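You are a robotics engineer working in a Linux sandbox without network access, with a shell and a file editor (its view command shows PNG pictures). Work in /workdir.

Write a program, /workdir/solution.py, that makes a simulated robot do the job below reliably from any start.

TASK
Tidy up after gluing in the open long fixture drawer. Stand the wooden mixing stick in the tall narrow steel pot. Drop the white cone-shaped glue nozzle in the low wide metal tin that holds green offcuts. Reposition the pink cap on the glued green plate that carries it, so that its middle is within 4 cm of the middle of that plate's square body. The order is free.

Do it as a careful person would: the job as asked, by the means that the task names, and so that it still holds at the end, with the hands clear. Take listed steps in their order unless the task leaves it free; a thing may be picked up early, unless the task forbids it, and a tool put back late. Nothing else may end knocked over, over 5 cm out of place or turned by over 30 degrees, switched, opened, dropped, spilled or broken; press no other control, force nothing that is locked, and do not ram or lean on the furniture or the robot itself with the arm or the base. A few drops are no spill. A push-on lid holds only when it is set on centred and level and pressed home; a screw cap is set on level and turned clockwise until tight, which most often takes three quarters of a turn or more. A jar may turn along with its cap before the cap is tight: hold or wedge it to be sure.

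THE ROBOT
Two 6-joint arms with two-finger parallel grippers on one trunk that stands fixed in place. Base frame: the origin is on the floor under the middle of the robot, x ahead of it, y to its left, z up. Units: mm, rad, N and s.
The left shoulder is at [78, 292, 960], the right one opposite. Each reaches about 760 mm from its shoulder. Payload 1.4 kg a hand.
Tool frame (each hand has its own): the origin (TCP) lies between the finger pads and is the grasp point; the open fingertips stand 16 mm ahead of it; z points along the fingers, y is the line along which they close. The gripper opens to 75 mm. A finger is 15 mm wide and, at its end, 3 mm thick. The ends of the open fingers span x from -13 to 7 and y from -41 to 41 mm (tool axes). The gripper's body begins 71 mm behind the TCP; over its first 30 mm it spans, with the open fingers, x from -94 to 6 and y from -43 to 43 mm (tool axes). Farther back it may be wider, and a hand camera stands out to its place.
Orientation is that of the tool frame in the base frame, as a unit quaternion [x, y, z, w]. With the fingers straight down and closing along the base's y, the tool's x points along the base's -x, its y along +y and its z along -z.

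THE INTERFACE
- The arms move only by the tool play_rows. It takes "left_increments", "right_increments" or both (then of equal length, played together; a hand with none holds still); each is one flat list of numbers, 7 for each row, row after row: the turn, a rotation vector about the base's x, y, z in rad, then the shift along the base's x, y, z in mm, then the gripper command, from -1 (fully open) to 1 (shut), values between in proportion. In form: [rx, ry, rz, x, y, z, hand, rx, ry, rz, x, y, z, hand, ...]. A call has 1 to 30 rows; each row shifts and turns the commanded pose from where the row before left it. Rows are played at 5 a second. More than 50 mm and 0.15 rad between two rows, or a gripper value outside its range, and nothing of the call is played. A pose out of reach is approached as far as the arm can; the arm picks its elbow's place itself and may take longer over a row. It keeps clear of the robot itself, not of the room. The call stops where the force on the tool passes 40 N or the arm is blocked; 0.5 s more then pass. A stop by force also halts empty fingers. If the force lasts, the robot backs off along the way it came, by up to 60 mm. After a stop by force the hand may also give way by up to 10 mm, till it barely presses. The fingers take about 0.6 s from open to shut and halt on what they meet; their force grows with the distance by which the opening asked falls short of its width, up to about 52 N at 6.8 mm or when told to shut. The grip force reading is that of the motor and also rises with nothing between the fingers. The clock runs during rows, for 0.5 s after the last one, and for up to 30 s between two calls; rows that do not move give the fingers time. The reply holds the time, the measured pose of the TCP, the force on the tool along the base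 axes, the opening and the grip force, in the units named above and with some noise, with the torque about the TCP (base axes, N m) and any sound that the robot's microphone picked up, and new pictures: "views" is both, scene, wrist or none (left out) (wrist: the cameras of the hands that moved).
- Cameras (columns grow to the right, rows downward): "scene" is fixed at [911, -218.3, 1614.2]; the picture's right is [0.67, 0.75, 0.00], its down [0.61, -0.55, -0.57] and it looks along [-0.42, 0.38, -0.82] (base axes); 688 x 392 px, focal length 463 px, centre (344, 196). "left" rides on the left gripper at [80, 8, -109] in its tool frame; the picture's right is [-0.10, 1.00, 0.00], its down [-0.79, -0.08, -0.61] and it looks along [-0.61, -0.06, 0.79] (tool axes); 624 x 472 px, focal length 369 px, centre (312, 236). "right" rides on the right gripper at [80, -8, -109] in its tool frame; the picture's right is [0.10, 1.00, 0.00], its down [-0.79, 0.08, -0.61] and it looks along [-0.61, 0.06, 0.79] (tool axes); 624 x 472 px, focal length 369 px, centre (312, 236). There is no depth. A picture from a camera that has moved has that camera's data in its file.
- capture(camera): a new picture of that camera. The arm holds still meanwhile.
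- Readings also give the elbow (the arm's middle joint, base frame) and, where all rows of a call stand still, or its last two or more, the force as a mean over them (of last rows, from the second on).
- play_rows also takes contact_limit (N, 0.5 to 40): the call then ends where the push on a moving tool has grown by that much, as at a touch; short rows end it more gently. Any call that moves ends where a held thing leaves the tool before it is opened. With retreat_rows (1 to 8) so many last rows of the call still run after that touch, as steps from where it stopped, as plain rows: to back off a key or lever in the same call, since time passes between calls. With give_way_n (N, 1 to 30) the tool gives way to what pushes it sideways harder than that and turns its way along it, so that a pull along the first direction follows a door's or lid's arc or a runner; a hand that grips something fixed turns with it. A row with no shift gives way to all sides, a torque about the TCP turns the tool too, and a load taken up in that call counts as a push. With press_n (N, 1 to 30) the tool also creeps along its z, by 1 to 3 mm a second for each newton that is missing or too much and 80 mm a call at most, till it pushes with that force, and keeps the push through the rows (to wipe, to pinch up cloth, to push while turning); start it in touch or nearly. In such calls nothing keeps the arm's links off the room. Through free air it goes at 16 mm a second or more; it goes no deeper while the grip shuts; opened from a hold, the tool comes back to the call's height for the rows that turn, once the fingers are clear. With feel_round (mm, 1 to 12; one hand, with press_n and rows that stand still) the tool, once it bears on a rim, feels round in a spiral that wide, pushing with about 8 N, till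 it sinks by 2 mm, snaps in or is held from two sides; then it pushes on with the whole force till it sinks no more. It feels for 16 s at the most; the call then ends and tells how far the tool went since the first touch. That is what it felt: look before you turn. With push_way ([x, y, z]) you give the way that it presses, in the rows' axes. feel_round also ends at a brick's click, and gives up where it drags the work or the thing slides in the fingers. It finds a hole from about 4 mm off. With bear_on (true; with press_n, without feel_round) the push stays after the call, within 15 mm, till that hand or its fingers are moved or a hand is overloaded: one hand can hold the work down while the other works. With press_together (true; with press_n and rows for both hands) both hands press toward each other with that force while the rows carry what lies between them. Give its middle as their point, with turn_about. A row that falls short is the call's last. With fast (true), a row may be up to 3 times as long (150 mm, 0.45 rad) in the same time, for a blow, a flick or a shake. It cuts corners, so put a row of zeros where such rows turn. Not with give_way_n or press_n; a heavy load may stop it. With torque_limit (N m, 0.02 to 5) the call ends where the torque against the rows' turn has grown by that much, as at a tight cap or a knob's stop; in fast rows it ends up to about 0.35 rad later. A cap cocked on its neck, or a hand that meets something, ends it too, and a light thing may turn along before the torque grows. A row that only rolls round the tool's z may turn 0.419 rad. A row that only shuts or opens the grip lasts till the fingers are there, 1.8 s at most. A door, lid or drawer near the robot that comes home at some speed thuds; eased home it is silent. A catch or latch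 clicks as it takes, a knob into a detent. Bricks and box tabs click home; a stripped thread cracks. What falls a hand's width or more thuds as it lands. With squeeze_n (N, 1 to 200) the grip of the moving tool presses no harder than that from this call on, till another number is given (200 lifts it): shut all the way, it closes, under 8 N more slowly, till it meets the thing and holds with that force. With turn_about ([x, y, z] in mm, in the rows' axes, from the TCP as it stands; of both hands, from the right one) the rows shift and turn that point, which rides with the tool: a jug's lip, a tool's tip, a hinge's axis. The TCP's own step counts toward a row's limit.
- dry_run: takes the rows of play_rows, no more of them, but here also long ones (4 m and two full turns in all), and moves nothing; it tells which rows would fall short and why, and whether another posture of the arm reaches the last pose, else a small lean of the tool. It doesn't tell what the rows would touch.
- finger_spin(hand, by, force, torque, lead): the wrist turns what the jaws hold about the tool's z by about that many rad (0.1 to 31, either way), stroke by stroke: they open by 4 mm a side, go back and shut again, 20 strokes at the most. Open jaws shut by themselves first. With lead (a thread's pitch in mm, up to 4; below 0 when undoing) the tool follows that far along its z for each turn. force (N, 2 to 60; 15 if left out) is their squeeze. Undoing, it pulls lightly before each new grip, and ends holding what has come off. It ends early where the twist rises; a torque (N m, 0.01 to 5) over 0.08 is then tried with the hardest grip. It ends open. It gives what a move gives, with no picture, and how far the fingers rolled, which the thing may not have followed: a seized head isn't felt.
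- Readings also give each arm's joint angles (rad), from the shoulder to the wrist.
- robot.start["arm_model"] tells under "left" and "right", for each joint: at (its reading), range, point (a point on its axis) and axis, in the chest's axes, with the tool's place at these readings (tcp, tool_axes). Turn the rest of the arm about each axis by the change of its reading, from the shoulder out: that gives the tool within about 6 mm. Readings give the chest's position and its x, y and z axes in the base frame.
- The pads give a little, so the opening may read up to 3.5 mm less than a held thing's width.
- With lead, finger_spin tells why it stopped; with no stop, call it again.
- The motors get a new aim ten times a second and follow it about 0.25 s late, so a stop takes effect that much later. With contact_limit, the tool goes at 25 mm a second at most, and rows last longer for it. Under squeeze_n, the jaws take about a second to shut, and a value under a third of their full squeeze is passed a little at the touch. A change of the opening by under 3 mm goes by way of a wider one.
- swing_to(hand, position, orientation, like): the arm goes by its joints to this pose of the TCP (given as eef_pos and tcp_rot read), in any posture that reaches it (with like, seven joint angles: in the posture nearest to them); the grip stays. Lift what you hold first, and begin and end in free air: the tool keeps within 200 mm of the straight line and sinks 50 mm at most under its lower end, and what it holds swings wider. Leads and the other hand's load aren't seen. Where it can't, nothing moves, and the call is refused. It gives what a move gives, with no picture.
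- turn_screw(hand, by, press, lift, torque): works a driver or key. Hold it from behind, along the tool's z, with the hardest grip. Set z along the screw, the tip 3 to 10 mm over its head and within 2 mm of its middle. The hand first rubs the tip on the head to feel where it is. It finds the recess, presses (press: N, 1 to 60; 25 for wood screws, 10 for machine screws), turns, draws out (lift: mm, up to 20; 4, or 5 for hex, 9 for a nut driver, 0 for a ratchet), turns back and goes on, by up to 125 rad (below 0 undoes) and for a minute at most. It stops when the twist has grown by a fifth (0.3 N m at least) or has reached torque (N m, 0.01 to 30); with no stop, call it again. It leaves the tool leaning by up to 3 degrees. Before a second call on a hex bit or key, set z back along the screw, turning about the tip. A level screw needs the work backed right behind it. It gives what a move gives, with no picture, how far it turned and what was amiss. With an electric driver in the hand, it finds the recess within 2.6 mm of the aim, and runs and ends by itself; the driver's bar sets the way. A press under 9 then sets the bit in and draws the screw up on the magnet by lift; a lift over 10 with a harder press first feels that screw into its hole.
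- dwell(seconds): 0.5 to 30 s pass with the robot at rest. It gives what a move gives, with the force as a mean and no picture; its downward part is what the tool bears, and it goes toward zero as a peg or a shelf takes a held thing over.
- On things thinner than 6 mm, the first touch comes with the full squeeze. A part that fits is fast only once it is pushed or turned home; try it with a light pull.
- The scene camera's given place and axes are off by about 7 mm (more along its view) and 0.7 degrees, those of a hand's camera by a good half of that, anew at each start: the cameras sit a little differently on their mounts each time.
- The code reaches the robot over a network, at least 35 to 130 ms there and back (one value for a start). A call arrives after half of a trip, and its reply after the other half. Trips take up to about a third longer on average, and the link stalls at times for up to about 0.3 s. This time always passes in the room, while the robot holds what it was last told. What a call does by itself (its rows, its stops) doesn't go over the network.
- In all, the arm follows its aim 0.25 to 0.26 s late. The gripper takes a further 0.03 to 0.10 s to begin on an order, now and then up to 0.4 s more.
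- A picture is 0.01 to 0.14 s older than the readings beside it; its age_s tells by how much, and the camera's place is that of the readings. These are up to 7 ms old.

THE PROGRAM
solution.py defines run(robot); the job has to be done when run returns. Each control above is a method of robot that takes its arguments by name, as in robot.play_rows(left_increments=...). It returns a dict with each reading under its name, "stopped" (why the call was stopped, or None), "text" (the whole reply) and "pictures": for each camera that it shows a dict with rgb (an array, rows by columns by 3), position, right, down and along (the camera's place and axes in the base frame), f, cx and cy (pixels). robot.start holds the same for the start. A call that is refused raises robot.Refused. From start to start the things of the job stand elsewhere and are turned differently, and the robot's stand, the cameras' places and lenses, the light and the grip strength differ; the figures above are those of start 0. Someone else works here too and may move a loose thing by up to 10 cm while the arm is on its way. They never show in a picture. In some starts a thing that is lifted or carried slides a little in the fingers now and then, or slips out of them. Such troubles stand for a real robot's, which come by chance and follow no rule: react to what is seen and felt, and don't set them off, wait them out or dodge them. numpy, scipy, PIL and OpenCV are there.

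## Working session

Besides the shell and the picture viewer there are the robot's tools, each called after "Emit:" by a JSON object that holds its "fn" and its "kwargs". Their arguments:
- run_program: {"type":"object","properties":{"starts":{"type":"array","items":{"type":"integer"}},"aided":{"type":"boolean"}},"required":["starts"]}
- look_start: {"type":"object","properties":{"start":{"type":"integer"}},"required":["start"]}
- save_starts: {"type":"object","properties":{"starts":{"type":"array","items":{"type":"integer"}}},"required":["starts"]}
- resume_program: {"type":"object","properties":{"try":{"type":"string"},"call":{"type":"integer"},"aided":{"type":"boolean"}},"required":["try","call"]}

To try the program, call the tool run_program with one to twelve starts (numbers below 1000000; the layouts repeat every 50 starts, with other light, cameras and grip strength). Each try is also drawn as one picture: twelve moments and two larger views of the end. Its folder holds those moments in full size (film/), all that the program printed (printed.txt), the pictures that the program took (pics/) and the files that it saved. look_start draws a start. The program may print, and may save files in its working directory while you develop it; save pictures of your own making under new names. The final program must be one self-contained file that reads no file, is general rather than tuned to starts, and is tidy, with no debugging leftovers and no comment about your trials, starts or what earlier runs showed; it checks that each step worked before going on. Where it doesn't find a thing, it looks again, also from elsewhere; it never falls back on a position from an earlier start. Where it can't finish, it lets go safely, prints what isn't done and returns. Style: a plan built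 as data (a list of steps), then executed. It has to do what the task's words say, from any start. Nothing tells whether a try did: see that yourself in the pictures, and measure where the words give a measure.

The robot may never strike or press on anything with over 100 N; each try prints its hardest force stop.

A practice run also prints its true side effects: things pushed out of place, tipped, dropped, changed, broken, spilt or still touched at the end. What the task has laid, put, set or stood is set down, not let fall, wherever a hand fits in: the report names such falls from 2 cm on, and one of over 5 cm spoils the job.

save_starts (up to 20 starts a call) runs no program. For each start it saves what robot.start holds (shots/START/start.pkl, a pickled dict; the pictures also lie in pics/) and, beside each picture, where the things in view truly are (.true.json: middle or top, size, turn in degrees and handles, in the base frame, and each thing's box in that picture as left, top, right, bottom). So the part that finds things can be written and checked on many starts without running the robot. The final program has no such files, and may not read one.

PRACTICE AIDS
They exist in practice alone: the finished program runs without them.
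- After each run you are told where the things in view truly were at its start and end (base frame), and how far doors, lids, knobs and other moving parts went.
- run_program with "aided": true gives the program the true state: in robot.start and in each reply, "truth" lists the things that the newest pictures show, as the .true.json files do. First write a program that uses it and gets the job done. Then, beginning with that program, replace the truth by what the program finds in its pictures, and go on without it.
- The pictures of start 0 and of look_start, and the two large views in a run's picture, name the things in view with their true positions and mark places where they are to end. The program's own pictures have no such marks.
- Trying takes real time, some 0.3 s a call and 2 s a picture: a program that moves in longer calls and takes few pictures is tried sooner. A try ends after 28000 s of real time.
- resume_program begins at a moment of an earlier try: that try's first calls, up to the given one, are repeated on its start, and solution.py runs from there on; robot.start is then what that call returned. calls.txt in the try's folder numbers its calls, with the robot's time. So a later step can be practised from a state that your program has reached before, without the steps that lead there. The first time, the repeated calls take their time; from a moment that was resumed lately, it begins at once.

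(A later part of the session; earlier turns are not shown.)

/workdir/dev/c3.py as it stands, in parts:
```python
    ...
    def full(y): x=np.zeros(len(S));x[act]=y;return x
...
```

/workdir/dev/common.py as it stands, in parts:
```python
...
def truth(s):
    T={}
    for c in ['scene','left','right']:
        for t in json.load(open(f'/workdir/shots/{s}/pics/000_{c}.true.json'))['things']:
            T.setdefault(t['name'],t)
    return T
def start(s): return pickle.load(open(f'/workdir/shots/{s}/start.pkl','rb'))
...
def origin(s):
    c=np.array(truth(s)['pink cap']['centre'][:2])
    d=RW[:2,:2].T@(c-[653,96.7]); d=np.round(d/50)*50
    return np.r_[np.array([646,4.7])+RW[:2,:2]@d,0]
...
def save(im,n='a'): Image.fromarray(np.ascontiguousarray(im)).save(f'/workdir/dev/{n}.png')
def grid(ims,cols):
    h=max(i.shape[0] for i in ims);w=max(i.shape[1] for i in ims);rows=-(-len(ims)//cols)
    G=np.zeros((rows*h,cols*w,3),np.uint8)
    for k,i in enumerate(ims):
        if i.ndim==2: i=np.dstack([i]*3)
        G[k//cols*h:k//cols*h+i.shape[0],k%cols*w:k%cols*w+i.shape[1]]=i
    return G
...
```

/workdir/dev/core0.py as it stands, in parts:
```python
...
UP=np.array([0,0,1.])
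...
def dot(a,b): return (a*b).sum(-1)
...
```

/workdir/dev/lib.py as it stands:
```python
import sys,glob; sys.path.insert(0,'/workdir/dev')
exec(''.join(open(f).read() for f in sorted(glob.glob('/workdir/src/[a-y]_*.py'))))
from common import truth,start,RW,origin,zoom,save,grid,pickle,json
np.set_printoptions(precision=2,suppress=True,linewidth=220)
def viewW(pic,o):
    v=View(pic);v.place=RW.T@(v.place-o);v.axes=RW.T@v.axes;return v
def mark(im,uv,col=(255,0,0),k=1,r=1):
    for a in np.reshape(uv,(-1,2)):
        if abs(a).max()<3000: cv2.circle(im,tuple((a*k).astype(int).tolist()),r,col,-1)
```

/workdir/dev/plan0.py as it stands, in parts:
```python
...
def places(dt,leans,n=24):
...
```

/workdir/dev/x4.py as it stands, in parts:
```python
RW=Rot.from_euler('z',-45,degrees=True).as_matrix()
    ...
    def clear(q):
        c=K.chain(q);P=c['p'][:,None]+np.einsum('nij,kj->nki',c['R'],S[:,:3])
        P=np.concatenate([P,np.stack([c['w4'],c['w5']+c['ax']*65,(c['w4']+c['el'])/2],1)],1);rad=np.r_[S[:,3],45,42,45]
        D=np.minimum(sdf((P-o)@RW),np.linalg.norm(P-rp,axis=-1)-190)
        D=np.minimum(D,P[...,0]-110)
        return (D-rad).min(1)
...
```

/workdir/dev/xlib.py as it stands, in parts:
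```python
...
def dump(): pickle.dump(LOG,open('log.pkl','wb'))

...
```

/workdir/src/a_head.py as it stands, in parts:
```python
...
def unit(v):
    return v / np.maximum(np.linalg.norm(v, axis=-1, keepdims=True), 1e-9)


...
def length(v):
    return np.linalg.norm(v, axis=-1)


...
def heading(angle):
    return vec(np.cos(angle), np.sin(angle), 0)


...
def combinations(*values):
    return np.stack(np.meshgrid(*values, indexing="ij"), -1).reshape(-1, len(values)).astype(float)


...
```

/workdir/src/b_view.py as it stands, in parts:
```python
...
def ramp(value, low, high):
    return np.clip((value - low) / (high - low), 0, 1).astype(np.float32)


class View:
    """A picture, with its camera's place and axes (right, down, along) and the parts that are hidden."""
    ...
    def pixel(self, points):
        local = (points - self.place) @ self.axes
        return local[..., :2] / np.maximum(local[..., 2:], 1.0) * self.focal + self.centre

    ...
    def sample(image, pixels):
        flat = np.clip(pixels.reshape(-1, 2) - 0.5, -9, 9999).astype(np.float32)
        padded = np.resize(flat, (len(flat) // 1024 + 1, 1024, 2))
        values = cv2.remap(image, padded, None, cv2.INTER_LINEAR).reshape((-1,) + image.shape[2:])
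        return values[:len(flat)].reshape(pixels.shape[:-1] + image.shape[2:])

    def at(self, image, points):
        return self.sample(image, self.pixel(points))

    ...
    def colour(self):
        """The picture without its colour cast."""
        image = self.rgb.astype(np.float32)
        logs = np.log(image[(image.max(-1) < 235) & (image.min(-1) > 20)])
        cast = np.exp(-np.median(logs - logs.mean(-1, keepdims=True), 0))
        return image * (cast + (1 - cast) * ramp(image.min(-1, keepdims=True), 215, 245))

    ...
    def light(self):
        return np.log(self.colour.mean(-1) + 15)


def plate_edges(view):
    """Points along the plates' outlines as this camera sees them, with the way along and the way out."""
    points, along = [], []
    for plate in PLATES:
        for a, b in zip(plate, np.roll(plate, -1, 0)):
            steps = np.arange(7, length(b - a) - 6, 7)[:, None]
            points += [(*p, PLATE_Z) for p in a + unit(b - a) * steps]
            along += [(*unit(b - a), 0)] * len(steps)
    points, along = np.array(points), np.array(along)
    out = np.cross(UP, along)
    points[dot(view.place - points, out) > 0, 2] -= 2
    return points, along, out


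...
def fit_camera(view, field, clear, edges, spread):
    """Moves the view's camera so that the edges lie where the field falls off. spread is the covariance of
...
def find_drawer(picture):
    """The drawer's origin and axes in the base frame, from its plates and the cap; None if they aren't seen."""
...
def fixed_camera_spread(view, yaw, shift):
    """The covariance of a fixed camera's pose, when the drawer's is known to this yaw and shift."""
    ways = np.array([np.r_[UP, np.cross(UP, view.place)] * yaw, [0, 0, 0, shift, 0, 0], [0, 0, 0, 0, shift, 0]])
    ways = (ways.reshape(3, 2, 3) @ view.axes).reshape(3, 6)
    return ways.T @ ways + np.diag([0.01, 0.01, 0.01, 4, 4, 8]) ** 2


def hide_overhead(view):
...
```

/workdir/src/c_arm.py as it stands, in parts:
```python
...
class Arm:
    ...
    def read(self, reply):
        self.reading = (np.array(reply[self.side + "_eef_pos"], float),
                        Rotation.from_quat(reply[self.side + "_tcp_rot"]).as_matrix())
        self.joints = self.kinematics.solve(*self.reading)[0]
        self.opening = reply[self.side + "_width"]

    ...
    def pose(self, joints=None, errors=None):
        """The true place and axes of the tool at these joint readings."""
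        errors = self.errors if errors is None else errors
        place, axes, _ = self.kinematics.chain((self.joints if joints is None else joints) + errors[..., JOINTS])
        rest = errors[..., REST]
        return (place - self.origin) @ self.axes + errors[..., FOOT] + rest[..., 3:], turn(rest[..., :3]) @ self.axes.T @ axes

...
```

View /workdir/dev/a.png

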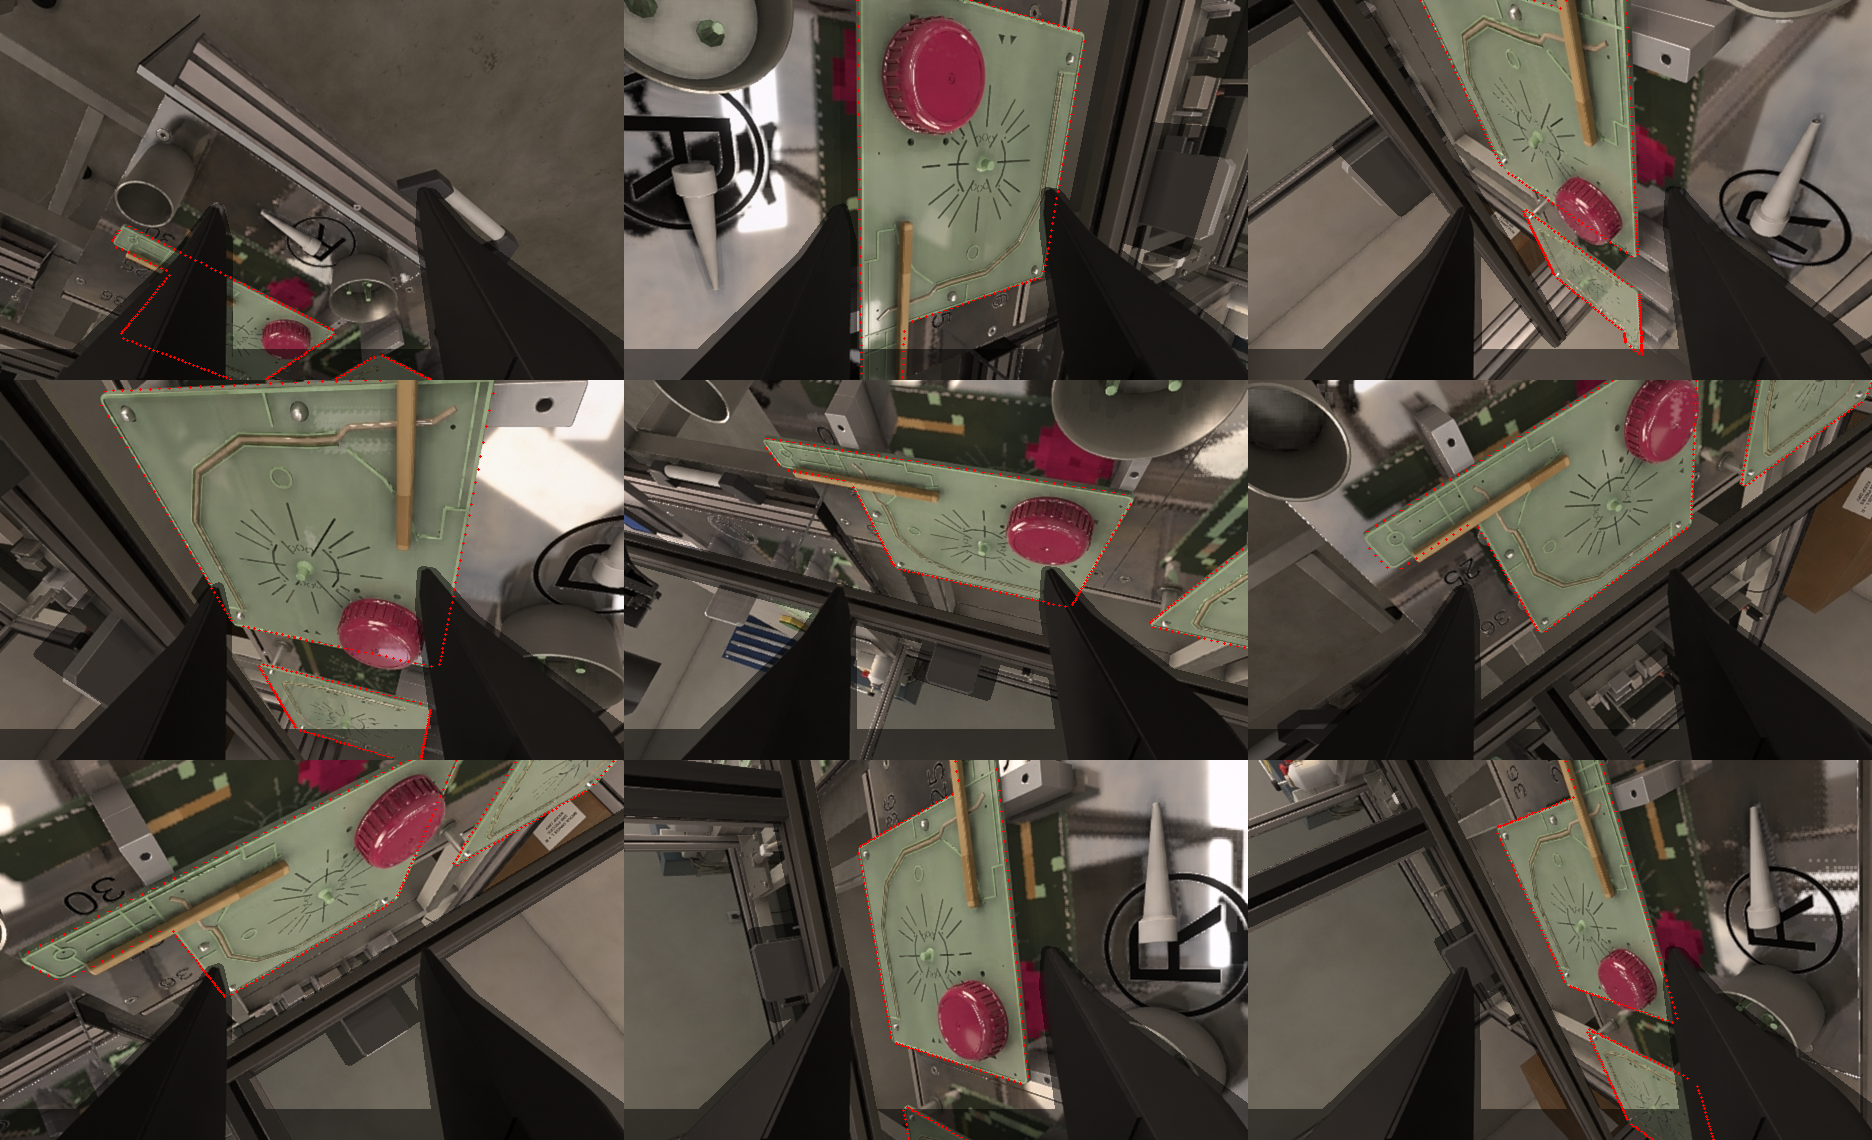

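```bash
cd /workdir; cat > src/d_things.py <<'E'
# ---------------------------------------------------------------- the things

def ground_at(places):
    """The height of what lies under these places in the drawer."""
    x, y = places[..., 0], places[..., 1]
    on_plate = (abs(x) < 111) & ((abs(y) < 122) | (abs(y - 337) < 122) | ((x < -72) & (abs(y - 168) < 368) & (abs(y - 168) > 47)))
    return np.where(on_plate, PLATE_Z, FLOOR_Z)


def mean_seen(values, seen):
    return (values * seen).sum(-1) / (seen.sum(-1) + 1e-3)


class Thing:
    """A thing of the job. Its pose is its middle and its axis; on the ground it has a spot (x, y, heading)."""
    name, step, headings, sure = "", 5.0, [0.0], 0.4

    def __init__(self):
        self.middle = self.axis = None

    def lying(self, spots):
        raise NotImplementedError

    def evidence(self, view, middle, axis, blur):
        """How well each pose matches the picture (0 to 1), and which share of it the camera sees."""
        raise NotImplementedError

    def match(self, views, middle, axis, blur=0.0):
        """The match over all views, the nearer ones counting more, and the largest share seen."""
        total, weights, most = 0.0, 0.0, 0.0
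        for view in views:
            parts = [self.evidence(view, middle[i:i + 8000], axis[i:i + 8000], blur) for i in range(0, len(middle), 8000)]
            good, seen = np.concatenate(parts, 1)
            weight = seen * np.minimum(1.2 * view.focal / length(middle - view.place), 1.5)
            total, weights, most = total + good * weight, weights + weight, np.maximum(most, seen)
        return total / (weights + 0.02) * ramp(most, 0.15, 0.6), most

    def best_of(self, views, trials, steps, pose):
        """Climbs from the best of these trials. Returns the match and the pose."""
        chance, steps = np.random.default_rng(0), np.array(steps, float)
        for keep, brood in ((300, 6), (60, 15), (20, 30), (8, 50), (4, 80), (2, 120), (1, 1)):
            blur = 0.7 * steps.max(initial=0) if keep > 8 else 0.0
            scores = self.match(views, *pose(trials), blur)[0]
            trials, steps = trials[np.argsort(-scores)[:keep]], steps * 0.65
            if keep > 1:
                trials = np.r_[trials, np.repeat(trials, brood, 0) + chance.normal(size=(keep * brood, len(steps))) * steps]
        middle, axis = pose(trials)
        return scores.max(), middle[0], axis[0]

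    def search(self, views, within=None):
        """The best match on the ground: near where it was, or else anywhere in the drawer."""
        spots = combinations(np.arange(-262, 100, self.step), np.arange(-225, 525, self.step), self.headings)
        if within:
            spots = spots[length(spots[:, :2] - self.middle[:2]) < within]
        spots = spots[self.may_lie_at(spots)]
        return self.best_of(views, spots, [self.step, self.step, 0.03 * self.step], self.lying)

    def may_lie_at(self, spots):
        return np.ones(len(spots), bool)


class Rod(Thing):
    """A long round thing; profile gives its radius along its axis."""
    profile, rest, slope = np.zeros((2, 2)), 0.0, 0.0

    @property
    def half(self):
        return self.profile[-1, 0]

    def lying(self, spots):
        return (vec(spots[:, 0], spots[:, 1], ground_at(spots) + self.rest),
                heading(spots[:, 2]) * np.cos(self.slope) - UP * np.sin(self.slope))

    def balls(self, middle, axis):
        along = np.linspace(2 - self.half, self.half - 2, int(self.half / 5))
        return np.c_[middle + along[:, None] * axis, np.interp(along, *self.profile.T)]

    def probes(self, view, middle, axis, blur, stations):
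        """Pixels on the axis at the stations, and pairs just inside and outside the sides and the two ends."""
        spine = middle[:, None] + stations[:, None] * axis[:, None]
        pixels, scale = view.pixel(spine), view.focal / length(spine - view.place)
        ends = view.pixel(middle[:, None] + np.array([[-self.half], [self.half]]) * axis[:, None])
        along = unit(ends[:, 1:] - ends[:, :1])
        across, radius = along[..., ::-1] * [1, -1], np.interp(stations, *self.profile.T) * scale
        gap = np.maximum(blur * scale, 1.3)
        inner, outer = np.maximum(radius - gap, 0)[..., None] * across, (radius + gap)[..., None] * across
        bulge = self.profile[[0, -1], 1] * scale[:, [0, -1]] * abs(dot(unit(middle - view.place), axis))[:, None]
        outward, gap = along * [[-1], [1]], 1.5 * gap[:, [0, -1], None]
        ends = ends + bulge[..., None] * outward
        return (pixels, np.concatenate([pixels - inner, pixels + inner, ends - gap * outward], 1),
                np.concatenate([pixels - outer, pixels + outer, ends + gap * outward], 1))


class Stick(Rod):
    name, headings = "mixing stick", np.radians(np.arange(0, 180, 6))
    profile, rest = np.array([(-75, 4), (75, 4)], float), 5.0

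    def evidence(self, view, middle, axis, blur):
        stations = np.linspace(-68, 68, 6 if blur > 2.5 else 12)
        _, inside, outside = self.probes(view, middle, axis, blur, stations)
        seen = view.sample(view.clear, inside) * view.sample(view.clear, outside)
        seen[:, -2:] *= len(stations) / 4
        contrast = view.sample(view.wood, inside) - view.sample(view.wood, outside)
        return mean_seen(contrast, seen), seen.sum(-1) / (2.5 * len(stations))


class Nozzle(Rod):
    name, headings = "glue nozzle", np.radians(np.arange(0, 360, 10))
    profile, rest, slope = np.array([(-42.5, 10.5), (-30.5, 10.5), (-30, 8.5), (42.5, 1.7)]), 6.8, 0.12

    def evidence(self, view, middle, axis, blur):
        stations = np.array([-35, -20, -2, 16, 34.0] if blur > 2.5 else [-39, -33, -26, -17, -8, 1, 10, 19, 28, 37.0])
        spine, inside, outside = self.probes(view, middle, axis, blur, stations)
        seen, spine_seen = view.sample(view.clear, inside) * view.sample(view.clear, outside), view.sample(view.clear, spine)
        seen[:, -2:] *= len(stations) / 5
        contrast = view.sample(view.light, inside) - view.sample(view.light, outside)
        outline = mean_seen(np.maximum(ramp(contrast, 0.03, 0.35), 0.5 * ramp(-contrast, 0.1, 0.35)), seen)
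        white = mean_seen(view.sample(view.white, spine), spine_seen)
        uneven = mean_seen(abs(np.diff(view.sample(view.light, spine))), spine_seen[:, 1:] * spine_seen[:, :-1])
        return outline * white * (1 - 0.8 * ramp(uneven, 0.03, 0.15 + 0.05 * blur)), seen.sum(-1) / (2.4 * len(stations))


class Round(Thing):
    """An upright round thing."""
    radius = height = 0.0

    @property
    def top(self):
        return self.middle[2] + self.height / 2

    def lying(self, spots):
        return vec(spots[:, 0], spots[:, 1], ground_at(spots) + self.height / 2), np.tile(UP, (len(spots), 1))

    def ring(self, middle, axis, count):
        first = unit(np.cross(axis, [0.6, 0.8, 0.01]))[:, None]
        angles = np.linspace(0, 2 * np.pi, count, endpoint=False)[:, None]
        return first * np.cos(angles) + np.cross(axis[:, None], first) * np.sin(angles)


class Cap(Round):
    name, radius, height, step = "pink cap", 35.5, 26.0, 8.0

    def balls(self, middle, axis):
        ring = middle + (self.radius - 7) * self.ring(middle[None], axis[None], 12)[0]
        return np.c_[np.r_[ring - 6 * axis, ring + 6 * axis], np.full(24, 7.0)]

    def evidence(self, view, middle, axis, blur):
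        out, ray = self.ring(middle, axis, 32), unit(middle - view.place)[:, None]
        level = np.sign(dot(out, ray) * -dot(axis[:, None], ray))[..., None] * (self.height / 2 - 1)
        gap = np.maximum(blur, 1.5 * length(middle - view.place) / view.focal)[:, None, None]
        edge = middle[:, None] + level * axis[:, None] + self.radius * out
        inside, outside = edge - gap * out, edge + gap * out
        seen = view.at(view.clear, inside) * view.at(view.clear, outside)
        return mean_seen(view.at(view.pink, inside) - view.at(view.pink, outside), seen), seen.mean(-1)


class Vessel(Round):
    step = 2.0

    def may_lie_at(self, spots):
        return (spots[:, 0] < -95 - self.radius) | (ground_at(spots) > FLOOR_Z)

    def evidence(self, view, middle, axis, blur):
        out = self.ring(middle, axis, 20 if blur > 1 else 48)
        rim = middle[:, None] + axis[:, None] * self.height / 2 + (self.radius - 0.8) * out
        on, way = view.pixel(rim), unit(view.pixel(rim + np.cross(UP, out)) - view.pixel(rim))[..., ::-1] * [1, -1]
        gap = np.maximum(2.5 * view.focal / length(rim - view.place), 2.0)[..., None] * way
        seen = view.sample(view.clear, on + gap) * view.sample(view.clear, on - gap)
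        bright = view.sample(view.light, on)
        one, other = bright - view.sample(view.light, on + gap), bright - view.sample(view.light, on - gap)
        ridge = 0.7 * ramp(np.minimum(one, other), 0, 0.2) + 0.3 * ramp(np.maximum(one, other), 0.03, 0.25)
        return mean_seen(ridge, seen), seen.mean(-1)


class Pot(Vessel):
    name, radius, height = "steel pot", 28.0, 75.0


class Tin(Vessel):
    name, radius, height = "scrap tin", 45.0, 50.0


E
python - <<'E'
s=open('/workdir/src/b_view.py').read()
s=s.replace("""        return np.log(self.colour.mean(-1) + 15)
""","""        return np.log(self.colour.mean(-1) + 15)

    @cached_property
    def white(self):
        tint = np.ptp(self.colour, axis=-1) / (self.colour.max(-1) + 15)
        return ramp(self.light - np.median(self.light), -0.1, 0.4) * (1 - ramp(tint, 0.08, 0.16))
""")
s=s.replace("return image * (cast + (1 - cast) * ramp(image.min(-1, keepdims=True), 215, 245))","return image * (cast + (1 - cast) * ramp(image.min(-1, keepdims=True), 215, 245))")
open('/workdir/src/b_view.py','w').write(s)
E
cat >> dev/lib.py <<'E'
NAMES={'mixing stick':'mixing stick','glue nozzle':'glue nozzle','pink cap':'pink cap','steel pot':'stick pot','scrap tin':'scrap tin'}
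def packv(v): return (v.rgb,v.focal,v.centre,v.place,v.axes,v.clear.astype(np.uint8))
def unpackv(t):
    v=View(dict(rgb=t[0],f=t[1],cx=t[2][0],cy=t[2][1]),t[3],t[4]);v.clear=t[5].astype(np.float32);return v
def trueW(s,name): return RW.T@(np.array(truth(s)[NAMES[name]]['centre'])-origin(s))
E
cat > dev/f5.py <<'E'
from lib import *
class Rb: pass
out=[]
for s in range(40):
    rb=Rb();rb.start=start(s);pic=rb.start['pictures']['scene'];o,A=find_drawer(pic);arm=Arm(rb,'left',o,A)
    v=View(pic);v.place=A.T@(v.place-o);v.axes=A.T@v.axes;hide_overhead(v);fit_camera(v,v.green,v.clear,plate_edges(v),fixed_camera_spread(v,.01,3))
    w=arm.see(rb.start['pictures']['left'],True);out.append((packv(v),packv(w),w.fitted,o,A))
pickle.dump(out,open('starts.pkl','wb'));print([int(o[2]) for o in out])
E
cat > dev/f6.py <<'E'
from lib import *
import time
D=pickle.load(open('starts.pkl','rb'))
for T in [globals()[n] for n in sys.argv[1].split(',')]:
    t=time.time();print(T.name)
    for s in range(40):
        v=unpackv(D[s][0]);th=T();sc,m,a=th.search([v]);e=length(m-trueW(s,T.name))
        print('%d:%.2f/%.0f%s'%(s,sc,e,'!!' if e>8 else ''),end=' ')
    print((time.time()-t)/40)
E
cd dev; export OMP_NUM_THREADS=1 OPENBLAS_NUM_THREADS=1; time python f5.py; (python f6.py Cap,Pot,Tin > o1.txt &  timeout 400 python f6.py Stick > o2.txt; wait); cat o1.txt o2.txt
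```

```text
[1, 1, 1, 0, 1, 1, 1, 1, 1, 1, 1, 1, 1, 1, 1, 1, 1, 1, 1, 1, 1, 0, 1, 1, 1, 1, 1, 1, 1, 1, 1, 1, 1, 1, 0, 1, 1, 1, 1, 1]
pink cap
0:0.44/2 1:0.67/5 2:0.54/3 3:0.68/4 4:0.71/3 5:0.44/8 6:0.45/3 7:0.67/4 8:0.55/5 9:0.57/4 10:0.72/3 11:0.64/3 12:0.73/3 13:0.67/3 14:0.60/5 15:0.53/4 16:0.70/5 17:0.80/4 18:0.51/8!! 19:0.71/4 20:0.72/6 21:0.66/2 22:0.49/7 23:0.78/3 24:0.77/5 25:0.56/3 26:0.71/3 27:0.61/2 28:0.51/7 29:0.58/4 30:0.59/5 31:0.54/5 32:0.57/2 33:0.59/4 34:0.52/2 35:0.67/5 36:0.73/3 37:0.72/3 38:0.63/5 39:0.68/5 0.3962135136127472
steel pot
0:0.63/5 1:0.63/3 2:0.64/5 3:0.70/2 4:0.46/269!! 5:0.76/3 6:0.72/3 7:0.51/2 8:0.92/3 9:0.82/4 10:0.61/3 11:0.81/4 12:0.77/2 13:0.66/4 14:0.78/3 15:0.77/2 16:0.75/3 17:0.86/4 18:0.69/5 19:0.81/1 20:0.51/4 21:0.61/2 22:0.93/3 23:0.56/1 24:0.57/3 25:0.63/3 26:0.48/4 27:0.68/3 28:0.91/6 29:0.72/2 30:0.85/3 31:0.83/1 32:0.62/2 33:0.64/4 34:0.73/2 35:0.77/5 36:0.63/1 37:0.85/1 38:0.74/3 39:0.87/4 1.5743817627429961
scrap tin
0:0.43/1 1:0.56/278!! 2:0.42/163!! 3:0.56/158!! 4:0.48/2 5:0.71/3 6:0.68/155!! 7:0.58/2 8:0.61/1 9:0.40/2 10:0.51/2 11:0.45/1 12:0.48/110!! 13:0.51/3 14:0.46/3 15:0.37/147!! 16:0.59/123!! 17:0.57/4 18:0.56/1 19:0.55/2 20:0.47/3 21:0.39/228!! 22:0.78/1 23:0.45/2 24:0.60/1 25:0.36/4 26:0.56/4 27:0.33/5 28:0.72/3 29:0.56/2 30:0.43/1 31:0.51/3 32:0.37/4 33:0.47/1 34:0.37/3 35:0.65/2 36:0.61/0 37:0.44/196!! 38:0.45/122!! 39:0.55/1 1.6524763107299805
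mixing stick
0:0.71/4 1:0.72/1 2:0.46/3 3:0.62/2 4:0.67/4 5:0.68/2 6:0.67/70!! 7:0.74/4 8:0.71/3 9:0.61/3 10:0.48/4 11:0.73/2 12:0.70/4 13:0.66/4 14:0.72/2 15:0.73/53!! 16:0.76/3 17:0.75/4 18:0.62/4 19:0.72/2 20:0.69/3 21:0.49/49!! 22:0.80/2 23:0.61/52!! 24:0.79/2 25:0.56/53!! 26:0.60/3 27:0.58/59!! 28:0.77/3 29:0.72/3 30:0.36/59!! 31:0.79/1 32:0.74/52!! 33:0.64/3 34:0.75/49!! 35:0.79/2 36:0.71/3 37:0.50/56!! 38:0.74/3 39:0.75/4 2.4843499660491943
real	1m51.146s
user	1m43.542s
sys	0m2.359s
```

```bash
cd /workdir/dev; cat > f7.py <<'E'
from lib import *
D=pickle.load(open('starts.pkl','rb'))
ims=[]
for s in [1,2,3,6,12,15,16,21,37,38,4,27]:
    v=unpackv(D[s][0]);th=(Pot if s==4 else Tin)();sc,m,a=th.search([v]);im=cv2.resize(v.rgb,None,fx=3,fy=3,interpolation=cv2.INTER_CUBIC);row=[]
    for c in(m,trueW(s,th.name)):
        mark(im,v.pixel(c+UP*th.height/2+th.radius*th.ring(m[None],a[None],16)[0]),k=3,r=1)
        u=(v.pixel(c)*3).astype(int);row.append(np.pad(im,((150,150),(150,150),(0,0)))[u[1]+20:u[1]+270,u[0]+25:u[0]+275])
    ims.append(np.hstack(row))
save(grid(ims,4))
# radius / height of the rims and biases, from wrist views
for run,s in [('008_start20',20),('008_start0',0),('008_start3',3),('008_start2',2),('007_start1',1)]:
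    V=[unpackv(t) for t in pickle.load(open(f'views_{run}.pkl','rb'))[3:]]
    for T in(Tin,Pot,Cap):
        th=T();c=trueW(s,th.name);best=[]
        W=[v for v in V if th.evidence(v,c[None],UP[None],0)[1][0]>.4][:6]
        if not W: continue
        for dr in(-2,-1,0,1):
            th.radius=T.radius+dr;sc,m,a=th.best_of(W,c[None]+np.random.randn(200,3)*2,[1.5]*3,lambda t:(t,np.tile(UP,(len(t),1))));best.append((round(sc,2),dr,m-c))
        print(s,th.name,len(W),max(best,key=lambda b:b[0]),[b[0] for b in best])
E
export OMP_NUM_THREADS=1 OPENBLAS_NUM_THREADS=1; time python f7.py | sed 's/np.float64//g;s/np.float32//g'
```

```text
Traceback (most recent call last):
  File "/workdir/dev/f7.py", line 19, in <module>
    th.radius=T.radius+dr;sc,m,a=th.best_of(W,c[None]+np.random.randn(200,3)*2,[1.5]*3,lambda t:(t,np.tile(UP,(len(t),1))));best.append((round(sc,2),dr,m-c))
                                 ~~~~~~~~~~^^^^^^^^^^^^^^^^^^^^^^^^^^^^^^^^^^^^^^^^^^^^^^^^^^^^^^^^^^^^^^^^^^^^^^^^^^^^^^^^
  File "<string>", line 557, in best_of
ValueError: operands could not be broadcast together with shapes (1200,3) (1800,3) 

real	0m18.612s
user	0m16.581s
sys	0m1.529s
```

View /workdir/dev/a.png

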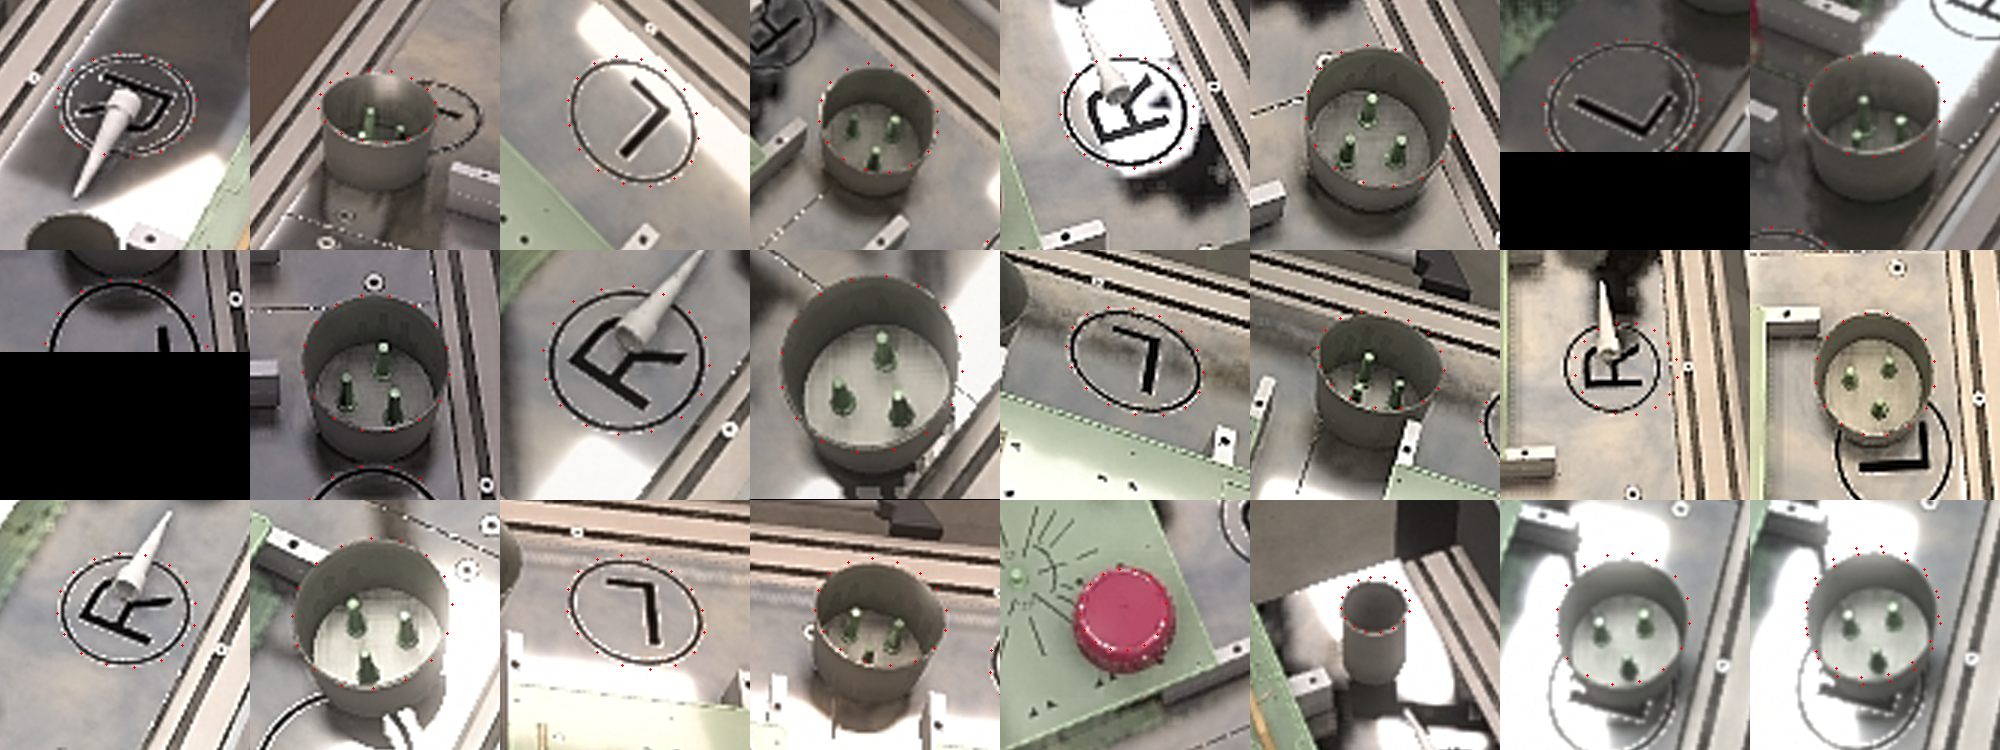

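```bash
cd /workdir; python - <<'E'
s=open('/workdir/src/b_view.py').read()
i=s.index("    @cached_property\n    def white");j=s.index("def plate_edges")
s=s[:i]+'''    @cached_property
    def tint(self):
        return np.ptp(self.colour, axis=-1) / (self.colour.max(-1) + 15)

    @cached_property
    def white(self):
        return ramp(self.light - np.median(self.light), -0.1, 0.4) * (1 - ramp(self.tint, 0.08, 0.16))

    @cached_property
    def near_green(self):
        r, g, b = np.moveaxis(cv2.blur(self.colour, (2, 2)), -1, 0)
        return cv2.dilate(ramp((g - np.maximum(r, b)) / (g + 20), 0.04, 0.09), np.ones((5, 5), np.uint8))

    @cached_property
    def floor(self):
        """Where no plate hides the drawer's floor."""
        rays = (combinations(*map(np.arange, self.clear.shape))[:, ::-1] + 0.5 - self.centre) / self.focal
        rays = np.c_[rays, np.ones(len(rays))] @ self.axes.T
        hits = self.place + rays * (PLATE_Z - self.place[2]) / np.minimum(rays[:, 2:], -1e-3)
        return (ground_at(hits) == FLOOR_Z).reshape(self.clear.shape).astype(np.float32)

    def seen(self, pixels, low):
        """Which of these pixels are in sight; those of the low rows lie below the plates."""
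        return self.sample(self.clear, pixels) * np.where(low[:, None], self.sample(self.floor, pixels), 1)


'''+s[j:]
open('/workdir/src/b_view.py','w').write(s)
s=open('/workdir/src/d_things.py').read()
s=s.replace("""            trials, steps = trials[np.argsort(-scores)[:keep]], steps * 0.65
            if keep > 1:
                trials = np.r_[trials, np.repeat(trials, brood, 0) + chance.normal(size=(keep * brood, len(steps))) * steps]""",
"""            trials, steps = trials[np.argsort(-scores)[:keep]], steps * 0.65
            if keep > 1:
                trials = np.r_[trials, chance.normal(np.repeat(trials, brood, 0), steps)]""")
s=s.replace("""        seen = view.sample(view.clear, inside) * view.sample(view.clear, outside)
        seen[:, -2:] *= len(stations) / 4""","""        seen = view.seen(inside, middle[:, 2] < 785) * view.sample(view.clear, outside)
        seen[:, -2:] *= len(stations) / 4""")
s=s.replace("""        seen, spine_seen = view.sample(view.clear, inside) * view.sample(view.clear, outside), view.sample(view.clear, spine)
""","""        low = middle[:, 2] < 785
        seen, spine_seen = view.seen(inside, low) * view.sample(view.clear, outside), view.seen(spine, low)
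""")
s=s.replace("seen = view.at(view.clear, inside) * view.at(view.clear, outside)","seen = view.seen(view.pixel(inside), middle[:, 2] < 785) * view.at(view.clear, outside)")
i=s.index("class Vessel")
s=s[:i]+'''class Vessel(Round):
    """An open metal vessel, known by its bright rim over a plain grey wall."""
    step = 2.5

    def may_lie_at(self, spots):
        return spots[:, 0] < -100 - self.radius

    def evidence(self, view, middle, axis, blur):
        out = self.ring(middle, axis, 20 if blur > 1 else 48)
        rim = middle[:, None] + UP * self.height / 2 + (self.radius - 1) * out
        on = view.pixel(rim)
        across = unit(view.pixel(rim + np.cross(UP, out)) - on)[..., ::-1] * [1, -1]
        gap = np.maximum(2.5 * view.focal / length(rim - view.place), 2.0)[..., None] * across
        seen = view.sample(view.clear, on + gap) * view.sample(view.clear, on - gap)
        bright = view.sample(view.light, on)
        one, other = bright - view.sample(view.light, on + gap), bright - view.sample(view.light, on - gap)
        edge = np.maximum(ramp(np.minimum(one, other), 0, 0.15), 0.6 * ramp(abs(one - other), 0.08, 0.35))
        upper, lower = view.pixel(rim - 10 * UP), view.pixel(rim - 22 * UP)
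        plain = 1 - ramp(abs(view.sample(view.light, upper) - view.sample(view.light, lower)), 0.15, 0.5)
        plain *= 1 - ramp(view.sample(view.tint, upper), 0.17, 0.3)
        return mean_seen(edge, seen) * mean_seen(plain, seen * view.sample(view.clear, lower)) ** 2, seen.mean(-1)


class Pot(Vessel):
    name, radius, height = "steel pot", 28.0, 75.0


class Tin(Vessel):
    name, radius, height = "scrap tin", 45.0, 50.0

    def evidence(self, view, middle, axis, blur):
        good, seen = super().evidence(view, middle, axis, blur)
        inside = view.pixel(middle[:, None] + 4 * UP + 18 * self.ring(middle, axis, 14))
        no_offcuts = view.sample(view.clear, inside).mean(-1) * (1 - view.sample(view.near_green, inside).max(-1))
        return good * (1 - 0.7 * no_offcuts), seen


'''
open('/workdir/src/d_things.py','w').write(s)
E
cd dev; export OMP_NUM_THREADS=1 OPENBLAS_NUM_THREADS=1; (python f6.py Pot,Tin > o1.txt; python f7.py | sed 's/np.float64//g;s/np.float32//g' >> o1.txt) &  timeout 500 python f6.py Stick,Nozzle > o2.txt; wait; cat o1.txt o2.txt
```

```text
steel pot
0:0.74/6 1:0.77/3 2:0.71/5 3:0.70/2 4:0.62/3 5:0.72/2 6:0.60/3 7:0.65/5 8:0.81/2 9:0.73/4 10:0.72/5 11:0.83/4 12:0.76/2 13:0.75/5 14:0.79/3 15:0.82/2 16:0.71/2 17:0.75/5 18:0.70/4 19:0.73/2 20:0.67/3 21:0.62/4 22:0.76/3 23:0.65/2 24:0.69/2 25:0.75/3 26:0.68/2 27:0.70/2 28:0.80/5 29:0.75/2 30:0.81/4 31:0.79/1 32:0.75/2 33:0.75/5 34:0.81/3 35:0.75/4 36:0.60/3 37:0.80/1 38:0.79/3 39:0.69/2 0.5802019298076629
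scrap tin
0:0.57/1 1:0.54/4 2:0.56/3 3:0.62/2 4:0.63/2 5:0.58/2 6:0.67/3 7:0.59/2 8:0.69/2 9:0.55/3 10:0.61/3 11:0.62/3 12:0.62/3 13:0.69/2 14:0.60/3 15:0.58/1 16:0.60/3 17:0.60/4 18:0.61/3 19:0.65/3 20:0.51/3 21:0.58/3 22:0.64/1 23:0.61/1 24:0.57/1 25:0.57/2 26:0.55/3 27:0.54/3 28:0.72/2 29:0.65/2 30:0.66/2 31:0.64/3 32:0.59/1 33:0.65/1 34:0.59/2 35:0.64/5 36:0.62/1 37:0.61/1 38:0.58/2 39:0.57/3 0.7658618092536926
20 scrap tin 4 ((0.52), -1, array([-1.91, -0.99,  0.58])) [(0.48), (0.52), (0.52), (0.46)]
20 steel pot 5 ((0.65), 0, array([ 0.32,  1.08, -0.31])) [(0.51), (0.59), (0.65), (0.59)]
20 pink cap 6 ((0.6), -2, array([ 0.26,  0.98, -3.77])) [(0.6), (0.56), (0.43), (0.4)]
0 scrap tin 5 ((0.51), -1, array([ 1.35, -1.98,  0.97])) [(0.45), (0.51), (0.51), (0.5)]
0 steel pot 6 ((0.75), 0, array([ 1.04,  1.79, -0.39])) [(0.56), (0.67), (0.75), (0.62)]
0 pink cap 6 ((0.59), -2, array([ 0.77,  0.4 , -4.58])) [(0.59), (0.5), (0.45), (0.38)]
3 scrap tin 2 ((0.55), -1, array([ 0.45, -1.24, -0.02])) [(0.49), (0.55), (0.55), (0.54)]
3 steel pot 6 ((0.76), 0, array([-0.28,  0.27,  0.03])) [(0.59), (0.7), (0.76), (0.61)]
3 pink cap 6 ((0.69), -2, array([-0.74, -0.56, -2.97])) [(0.69), (0.55), (0.48), (0.44)]
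2 scrap tin 4 ((0.52), -1, array([ 1.23, -1.45,  1.38])) [(0.45), (0.52), (0.5), (0.45)]
2 steel pot 6 ((0.62), 0, array([ 0.42,  1.81, -0.47])) [(0.46), (0.6), (0.62), (0.52)]
2 pink cap 6 ((0.58), -2, array([-0.42, -0.21, -3.95])) [(0.58), (0.55), (0.46), (0.45)]
1 scrap tin 2 ((0.61), 0, array([ 0.2 , -2.6 ,  1.04])) [(0.51), (0.58), (0.61), (0.61)]
1 steel pot 6 ((0.7), 0, array([ 0.18,  1.22, -1.15])) [(0.58), (0.67), (0.7), (0.62)]
1 pink cap 6 ((0.63), -2, array([ 0.31, -0.06, -3.98])) [(0.63), (0.54), (0.45), (0.41)]
mixing stick
0:0.71/3 1:0.72/2 2:0.46/3 3:0.62/2 4:0.67/3 5:0.68/2 6:0.64/3 7:0.74/4 8:0.71/3 9:0.61/3 10:0.48/4 11:0.73/2 12:0.70/4 13:0.66/4 14:0.72/2 15:0.73/2 16:0.76/3 17:0.75/4 18:0.62/4 19:0.72/2 20:0.68/3 21:0.48/4 22:0.80/1 23:0.60/3 24:0.79/2 25:0.53/3 26:0.61/3 27:0.55/3 28:0.77/3 29:0.71/2 30:0.36/2 31:0.79/1 32:0.73/2 33:0.64/3 34:0.71/2 35:0.78/2 36:0.72/3 37:0.49/2 38:0.74/3 39:0.75/4 1.957219511270523
glue nozzle
0:0.90/3 1:0.97/4 2:0.85/1 3:0.84/155!! 4:0.83/82!! 5:0.86/147!! 6:0.69/35!! 7:0.82/130!! 8:0.86/86!! 9:0.90/2 10:0.96/2 11:0.96/2 12:0.89/145!! 13:0.81/142!! 14:0.81/3 15:0.85/212!! 16:0.92/5 17:0.74/347!! 18:0.68/202!! 19:0.73/316!! 20:0.87/175!! 21:0.94/113!! 22:0.82/5 23:0.89/5 24:0.97/3 25:0.76/131!! 26:0.83/593!! 27:0.89/154!! 28:0.91/3 29:0.88/115!! 30:0.70/216!! 31:0.77/206!! 32:0.83/154!! 33:0.92/2 34:0.82/313!! 35:0.94/65!! 36:0.89/2 37:0.86/7 38:0.87/3 39:0.90/4 2.8366750836372376
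```

```bash
cd /workdir/dev; cat > f8.py <<'E'
from lib import *
import time
D=pickle.load(open('starts.pkl','rb'));ims=[]
def show(v,th,m,a,k=2,w=110):
    im=cv2.resize(v.rgb,None,fx=k,fy=k,interpolation=cv2.INTER_CUBIC)
    sp,i,o=th.probes(v,m[None],a[None],0,np.linspace(-39,37,10));mark(im,(i+o)/2,k=k)
    u=np.clip((v.pixel(m)*k).astype(int),0,[im.shape[1],im.shape[0]]);return np.pad(im,((w,w),(w,w),(0,0)))[u[1]:u[1]+2*w,u[0]:u[0]+2*w]
if __name__=='__main__':
  for s in range(int(sys.argv[1]),40,2):
    v=unpackv(D[s][0]);w=unpackv(D[s][1]);th=Nozzle();c=trueW(s,th.name);o=[]
    for V in([v],[w],[v,w]):
        if not D[s][2] and V!=[v]: continue
        sc,m,a=th.search(V);e=length(m-c);o.append('%.2f/%.0f%s'%(sc,e,'!!' if e>12 else ''))
        if e>12: ims.append(show(V[-1],th,m,a))
    print(s,*o,end=' | ')
  save(grid(ims[:24],8),'ab'[int(sys.argv[1])])
E
export OMP_NUM_THREADS=1 OPENBLAS_NUM_THREADS=1; python f8.py 0 > o1.txt & python f8.py 1 > o2.txt; wait; cat o1.txt o2.txt
```

```text
0 0.90/3 0.98/2 0.88/2 | 2 0.85/1 0.98/1 0.93/1 | 4 0.83/82!! 0.96/3 0.75/4 | 6 0.69/35!! 0.91/2 0.63/2 | 8 0.86/86!! 0.94/11 0.63/147!! | 10 0.96/2 0.98/3 0.96/2 | 12 0.89/145!! 0.97/54!! 0.82/294!! | 14 0.81/3 0.96/1 0.87/3 | 16 0.92/5 0.79/4 0.74/352!! | 18 0.68/202!! 0.84/3 0.69/264!! | 20 0.87/175!! 0.83/4 0.77/352!! | 22 0.82/5 0.98/2 0.88/4 | 24 0.97/3 0.90/37!! 0.89/226!! | 26 0.83/593!! 0.96/4 0.83/593!! | 28 0.91/3 0.97/3 0.83/3 | 30 0.70/216!! 0.98/1 0.74/4 | 32 0.83/154!! 0.98/4 0.72/5 | 34 0.82/313!! | 36 0.89/2 0.91/39!! 0.77/307!! | 38 0.87/3 0.64/46!! 0.75/520!! | 1 0.97/4 0.89/2 0.73/330!! | 3 0.84/155!! | 5 0.86/147!! 0.89/5 0.72/241!! | 7 0.82/130!! 0.93/3 0.83/4 | 9 0.90/2 0.98/2 0.96/2 | 11 0.96/2 0.98/1 0.98/2 | 13 0.81/142!! 0.98/1 0.79/3 | 15 0.85/212!!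 0.97/3 0.82/207!! | 17 0.74/347!! 0.97/2 0.95/3 | 19 0.73/316!! 0.83/2 0.73/3 | 21 0.94/113!! | 23 0.89/5 0.97/4 0.77/4 | 25 0.76/131!! 0.83/5 0.73/319!! | 27 0.89/154!! 0.98/3 0.83/3 | 29 0.88/115!! 0.96/3 0.78/382!! | 31 0.77/206!! 0.98/3 0.81/3 | 33 0.92/2 0.89/2 0.90/2 | 35 0.94/65!! 0.98/5 0.73/5 | 37 0.86/7 0.98/2 0.77/2 | 39 0.90/4 0.98/41!! 0.77/310!! | 
```

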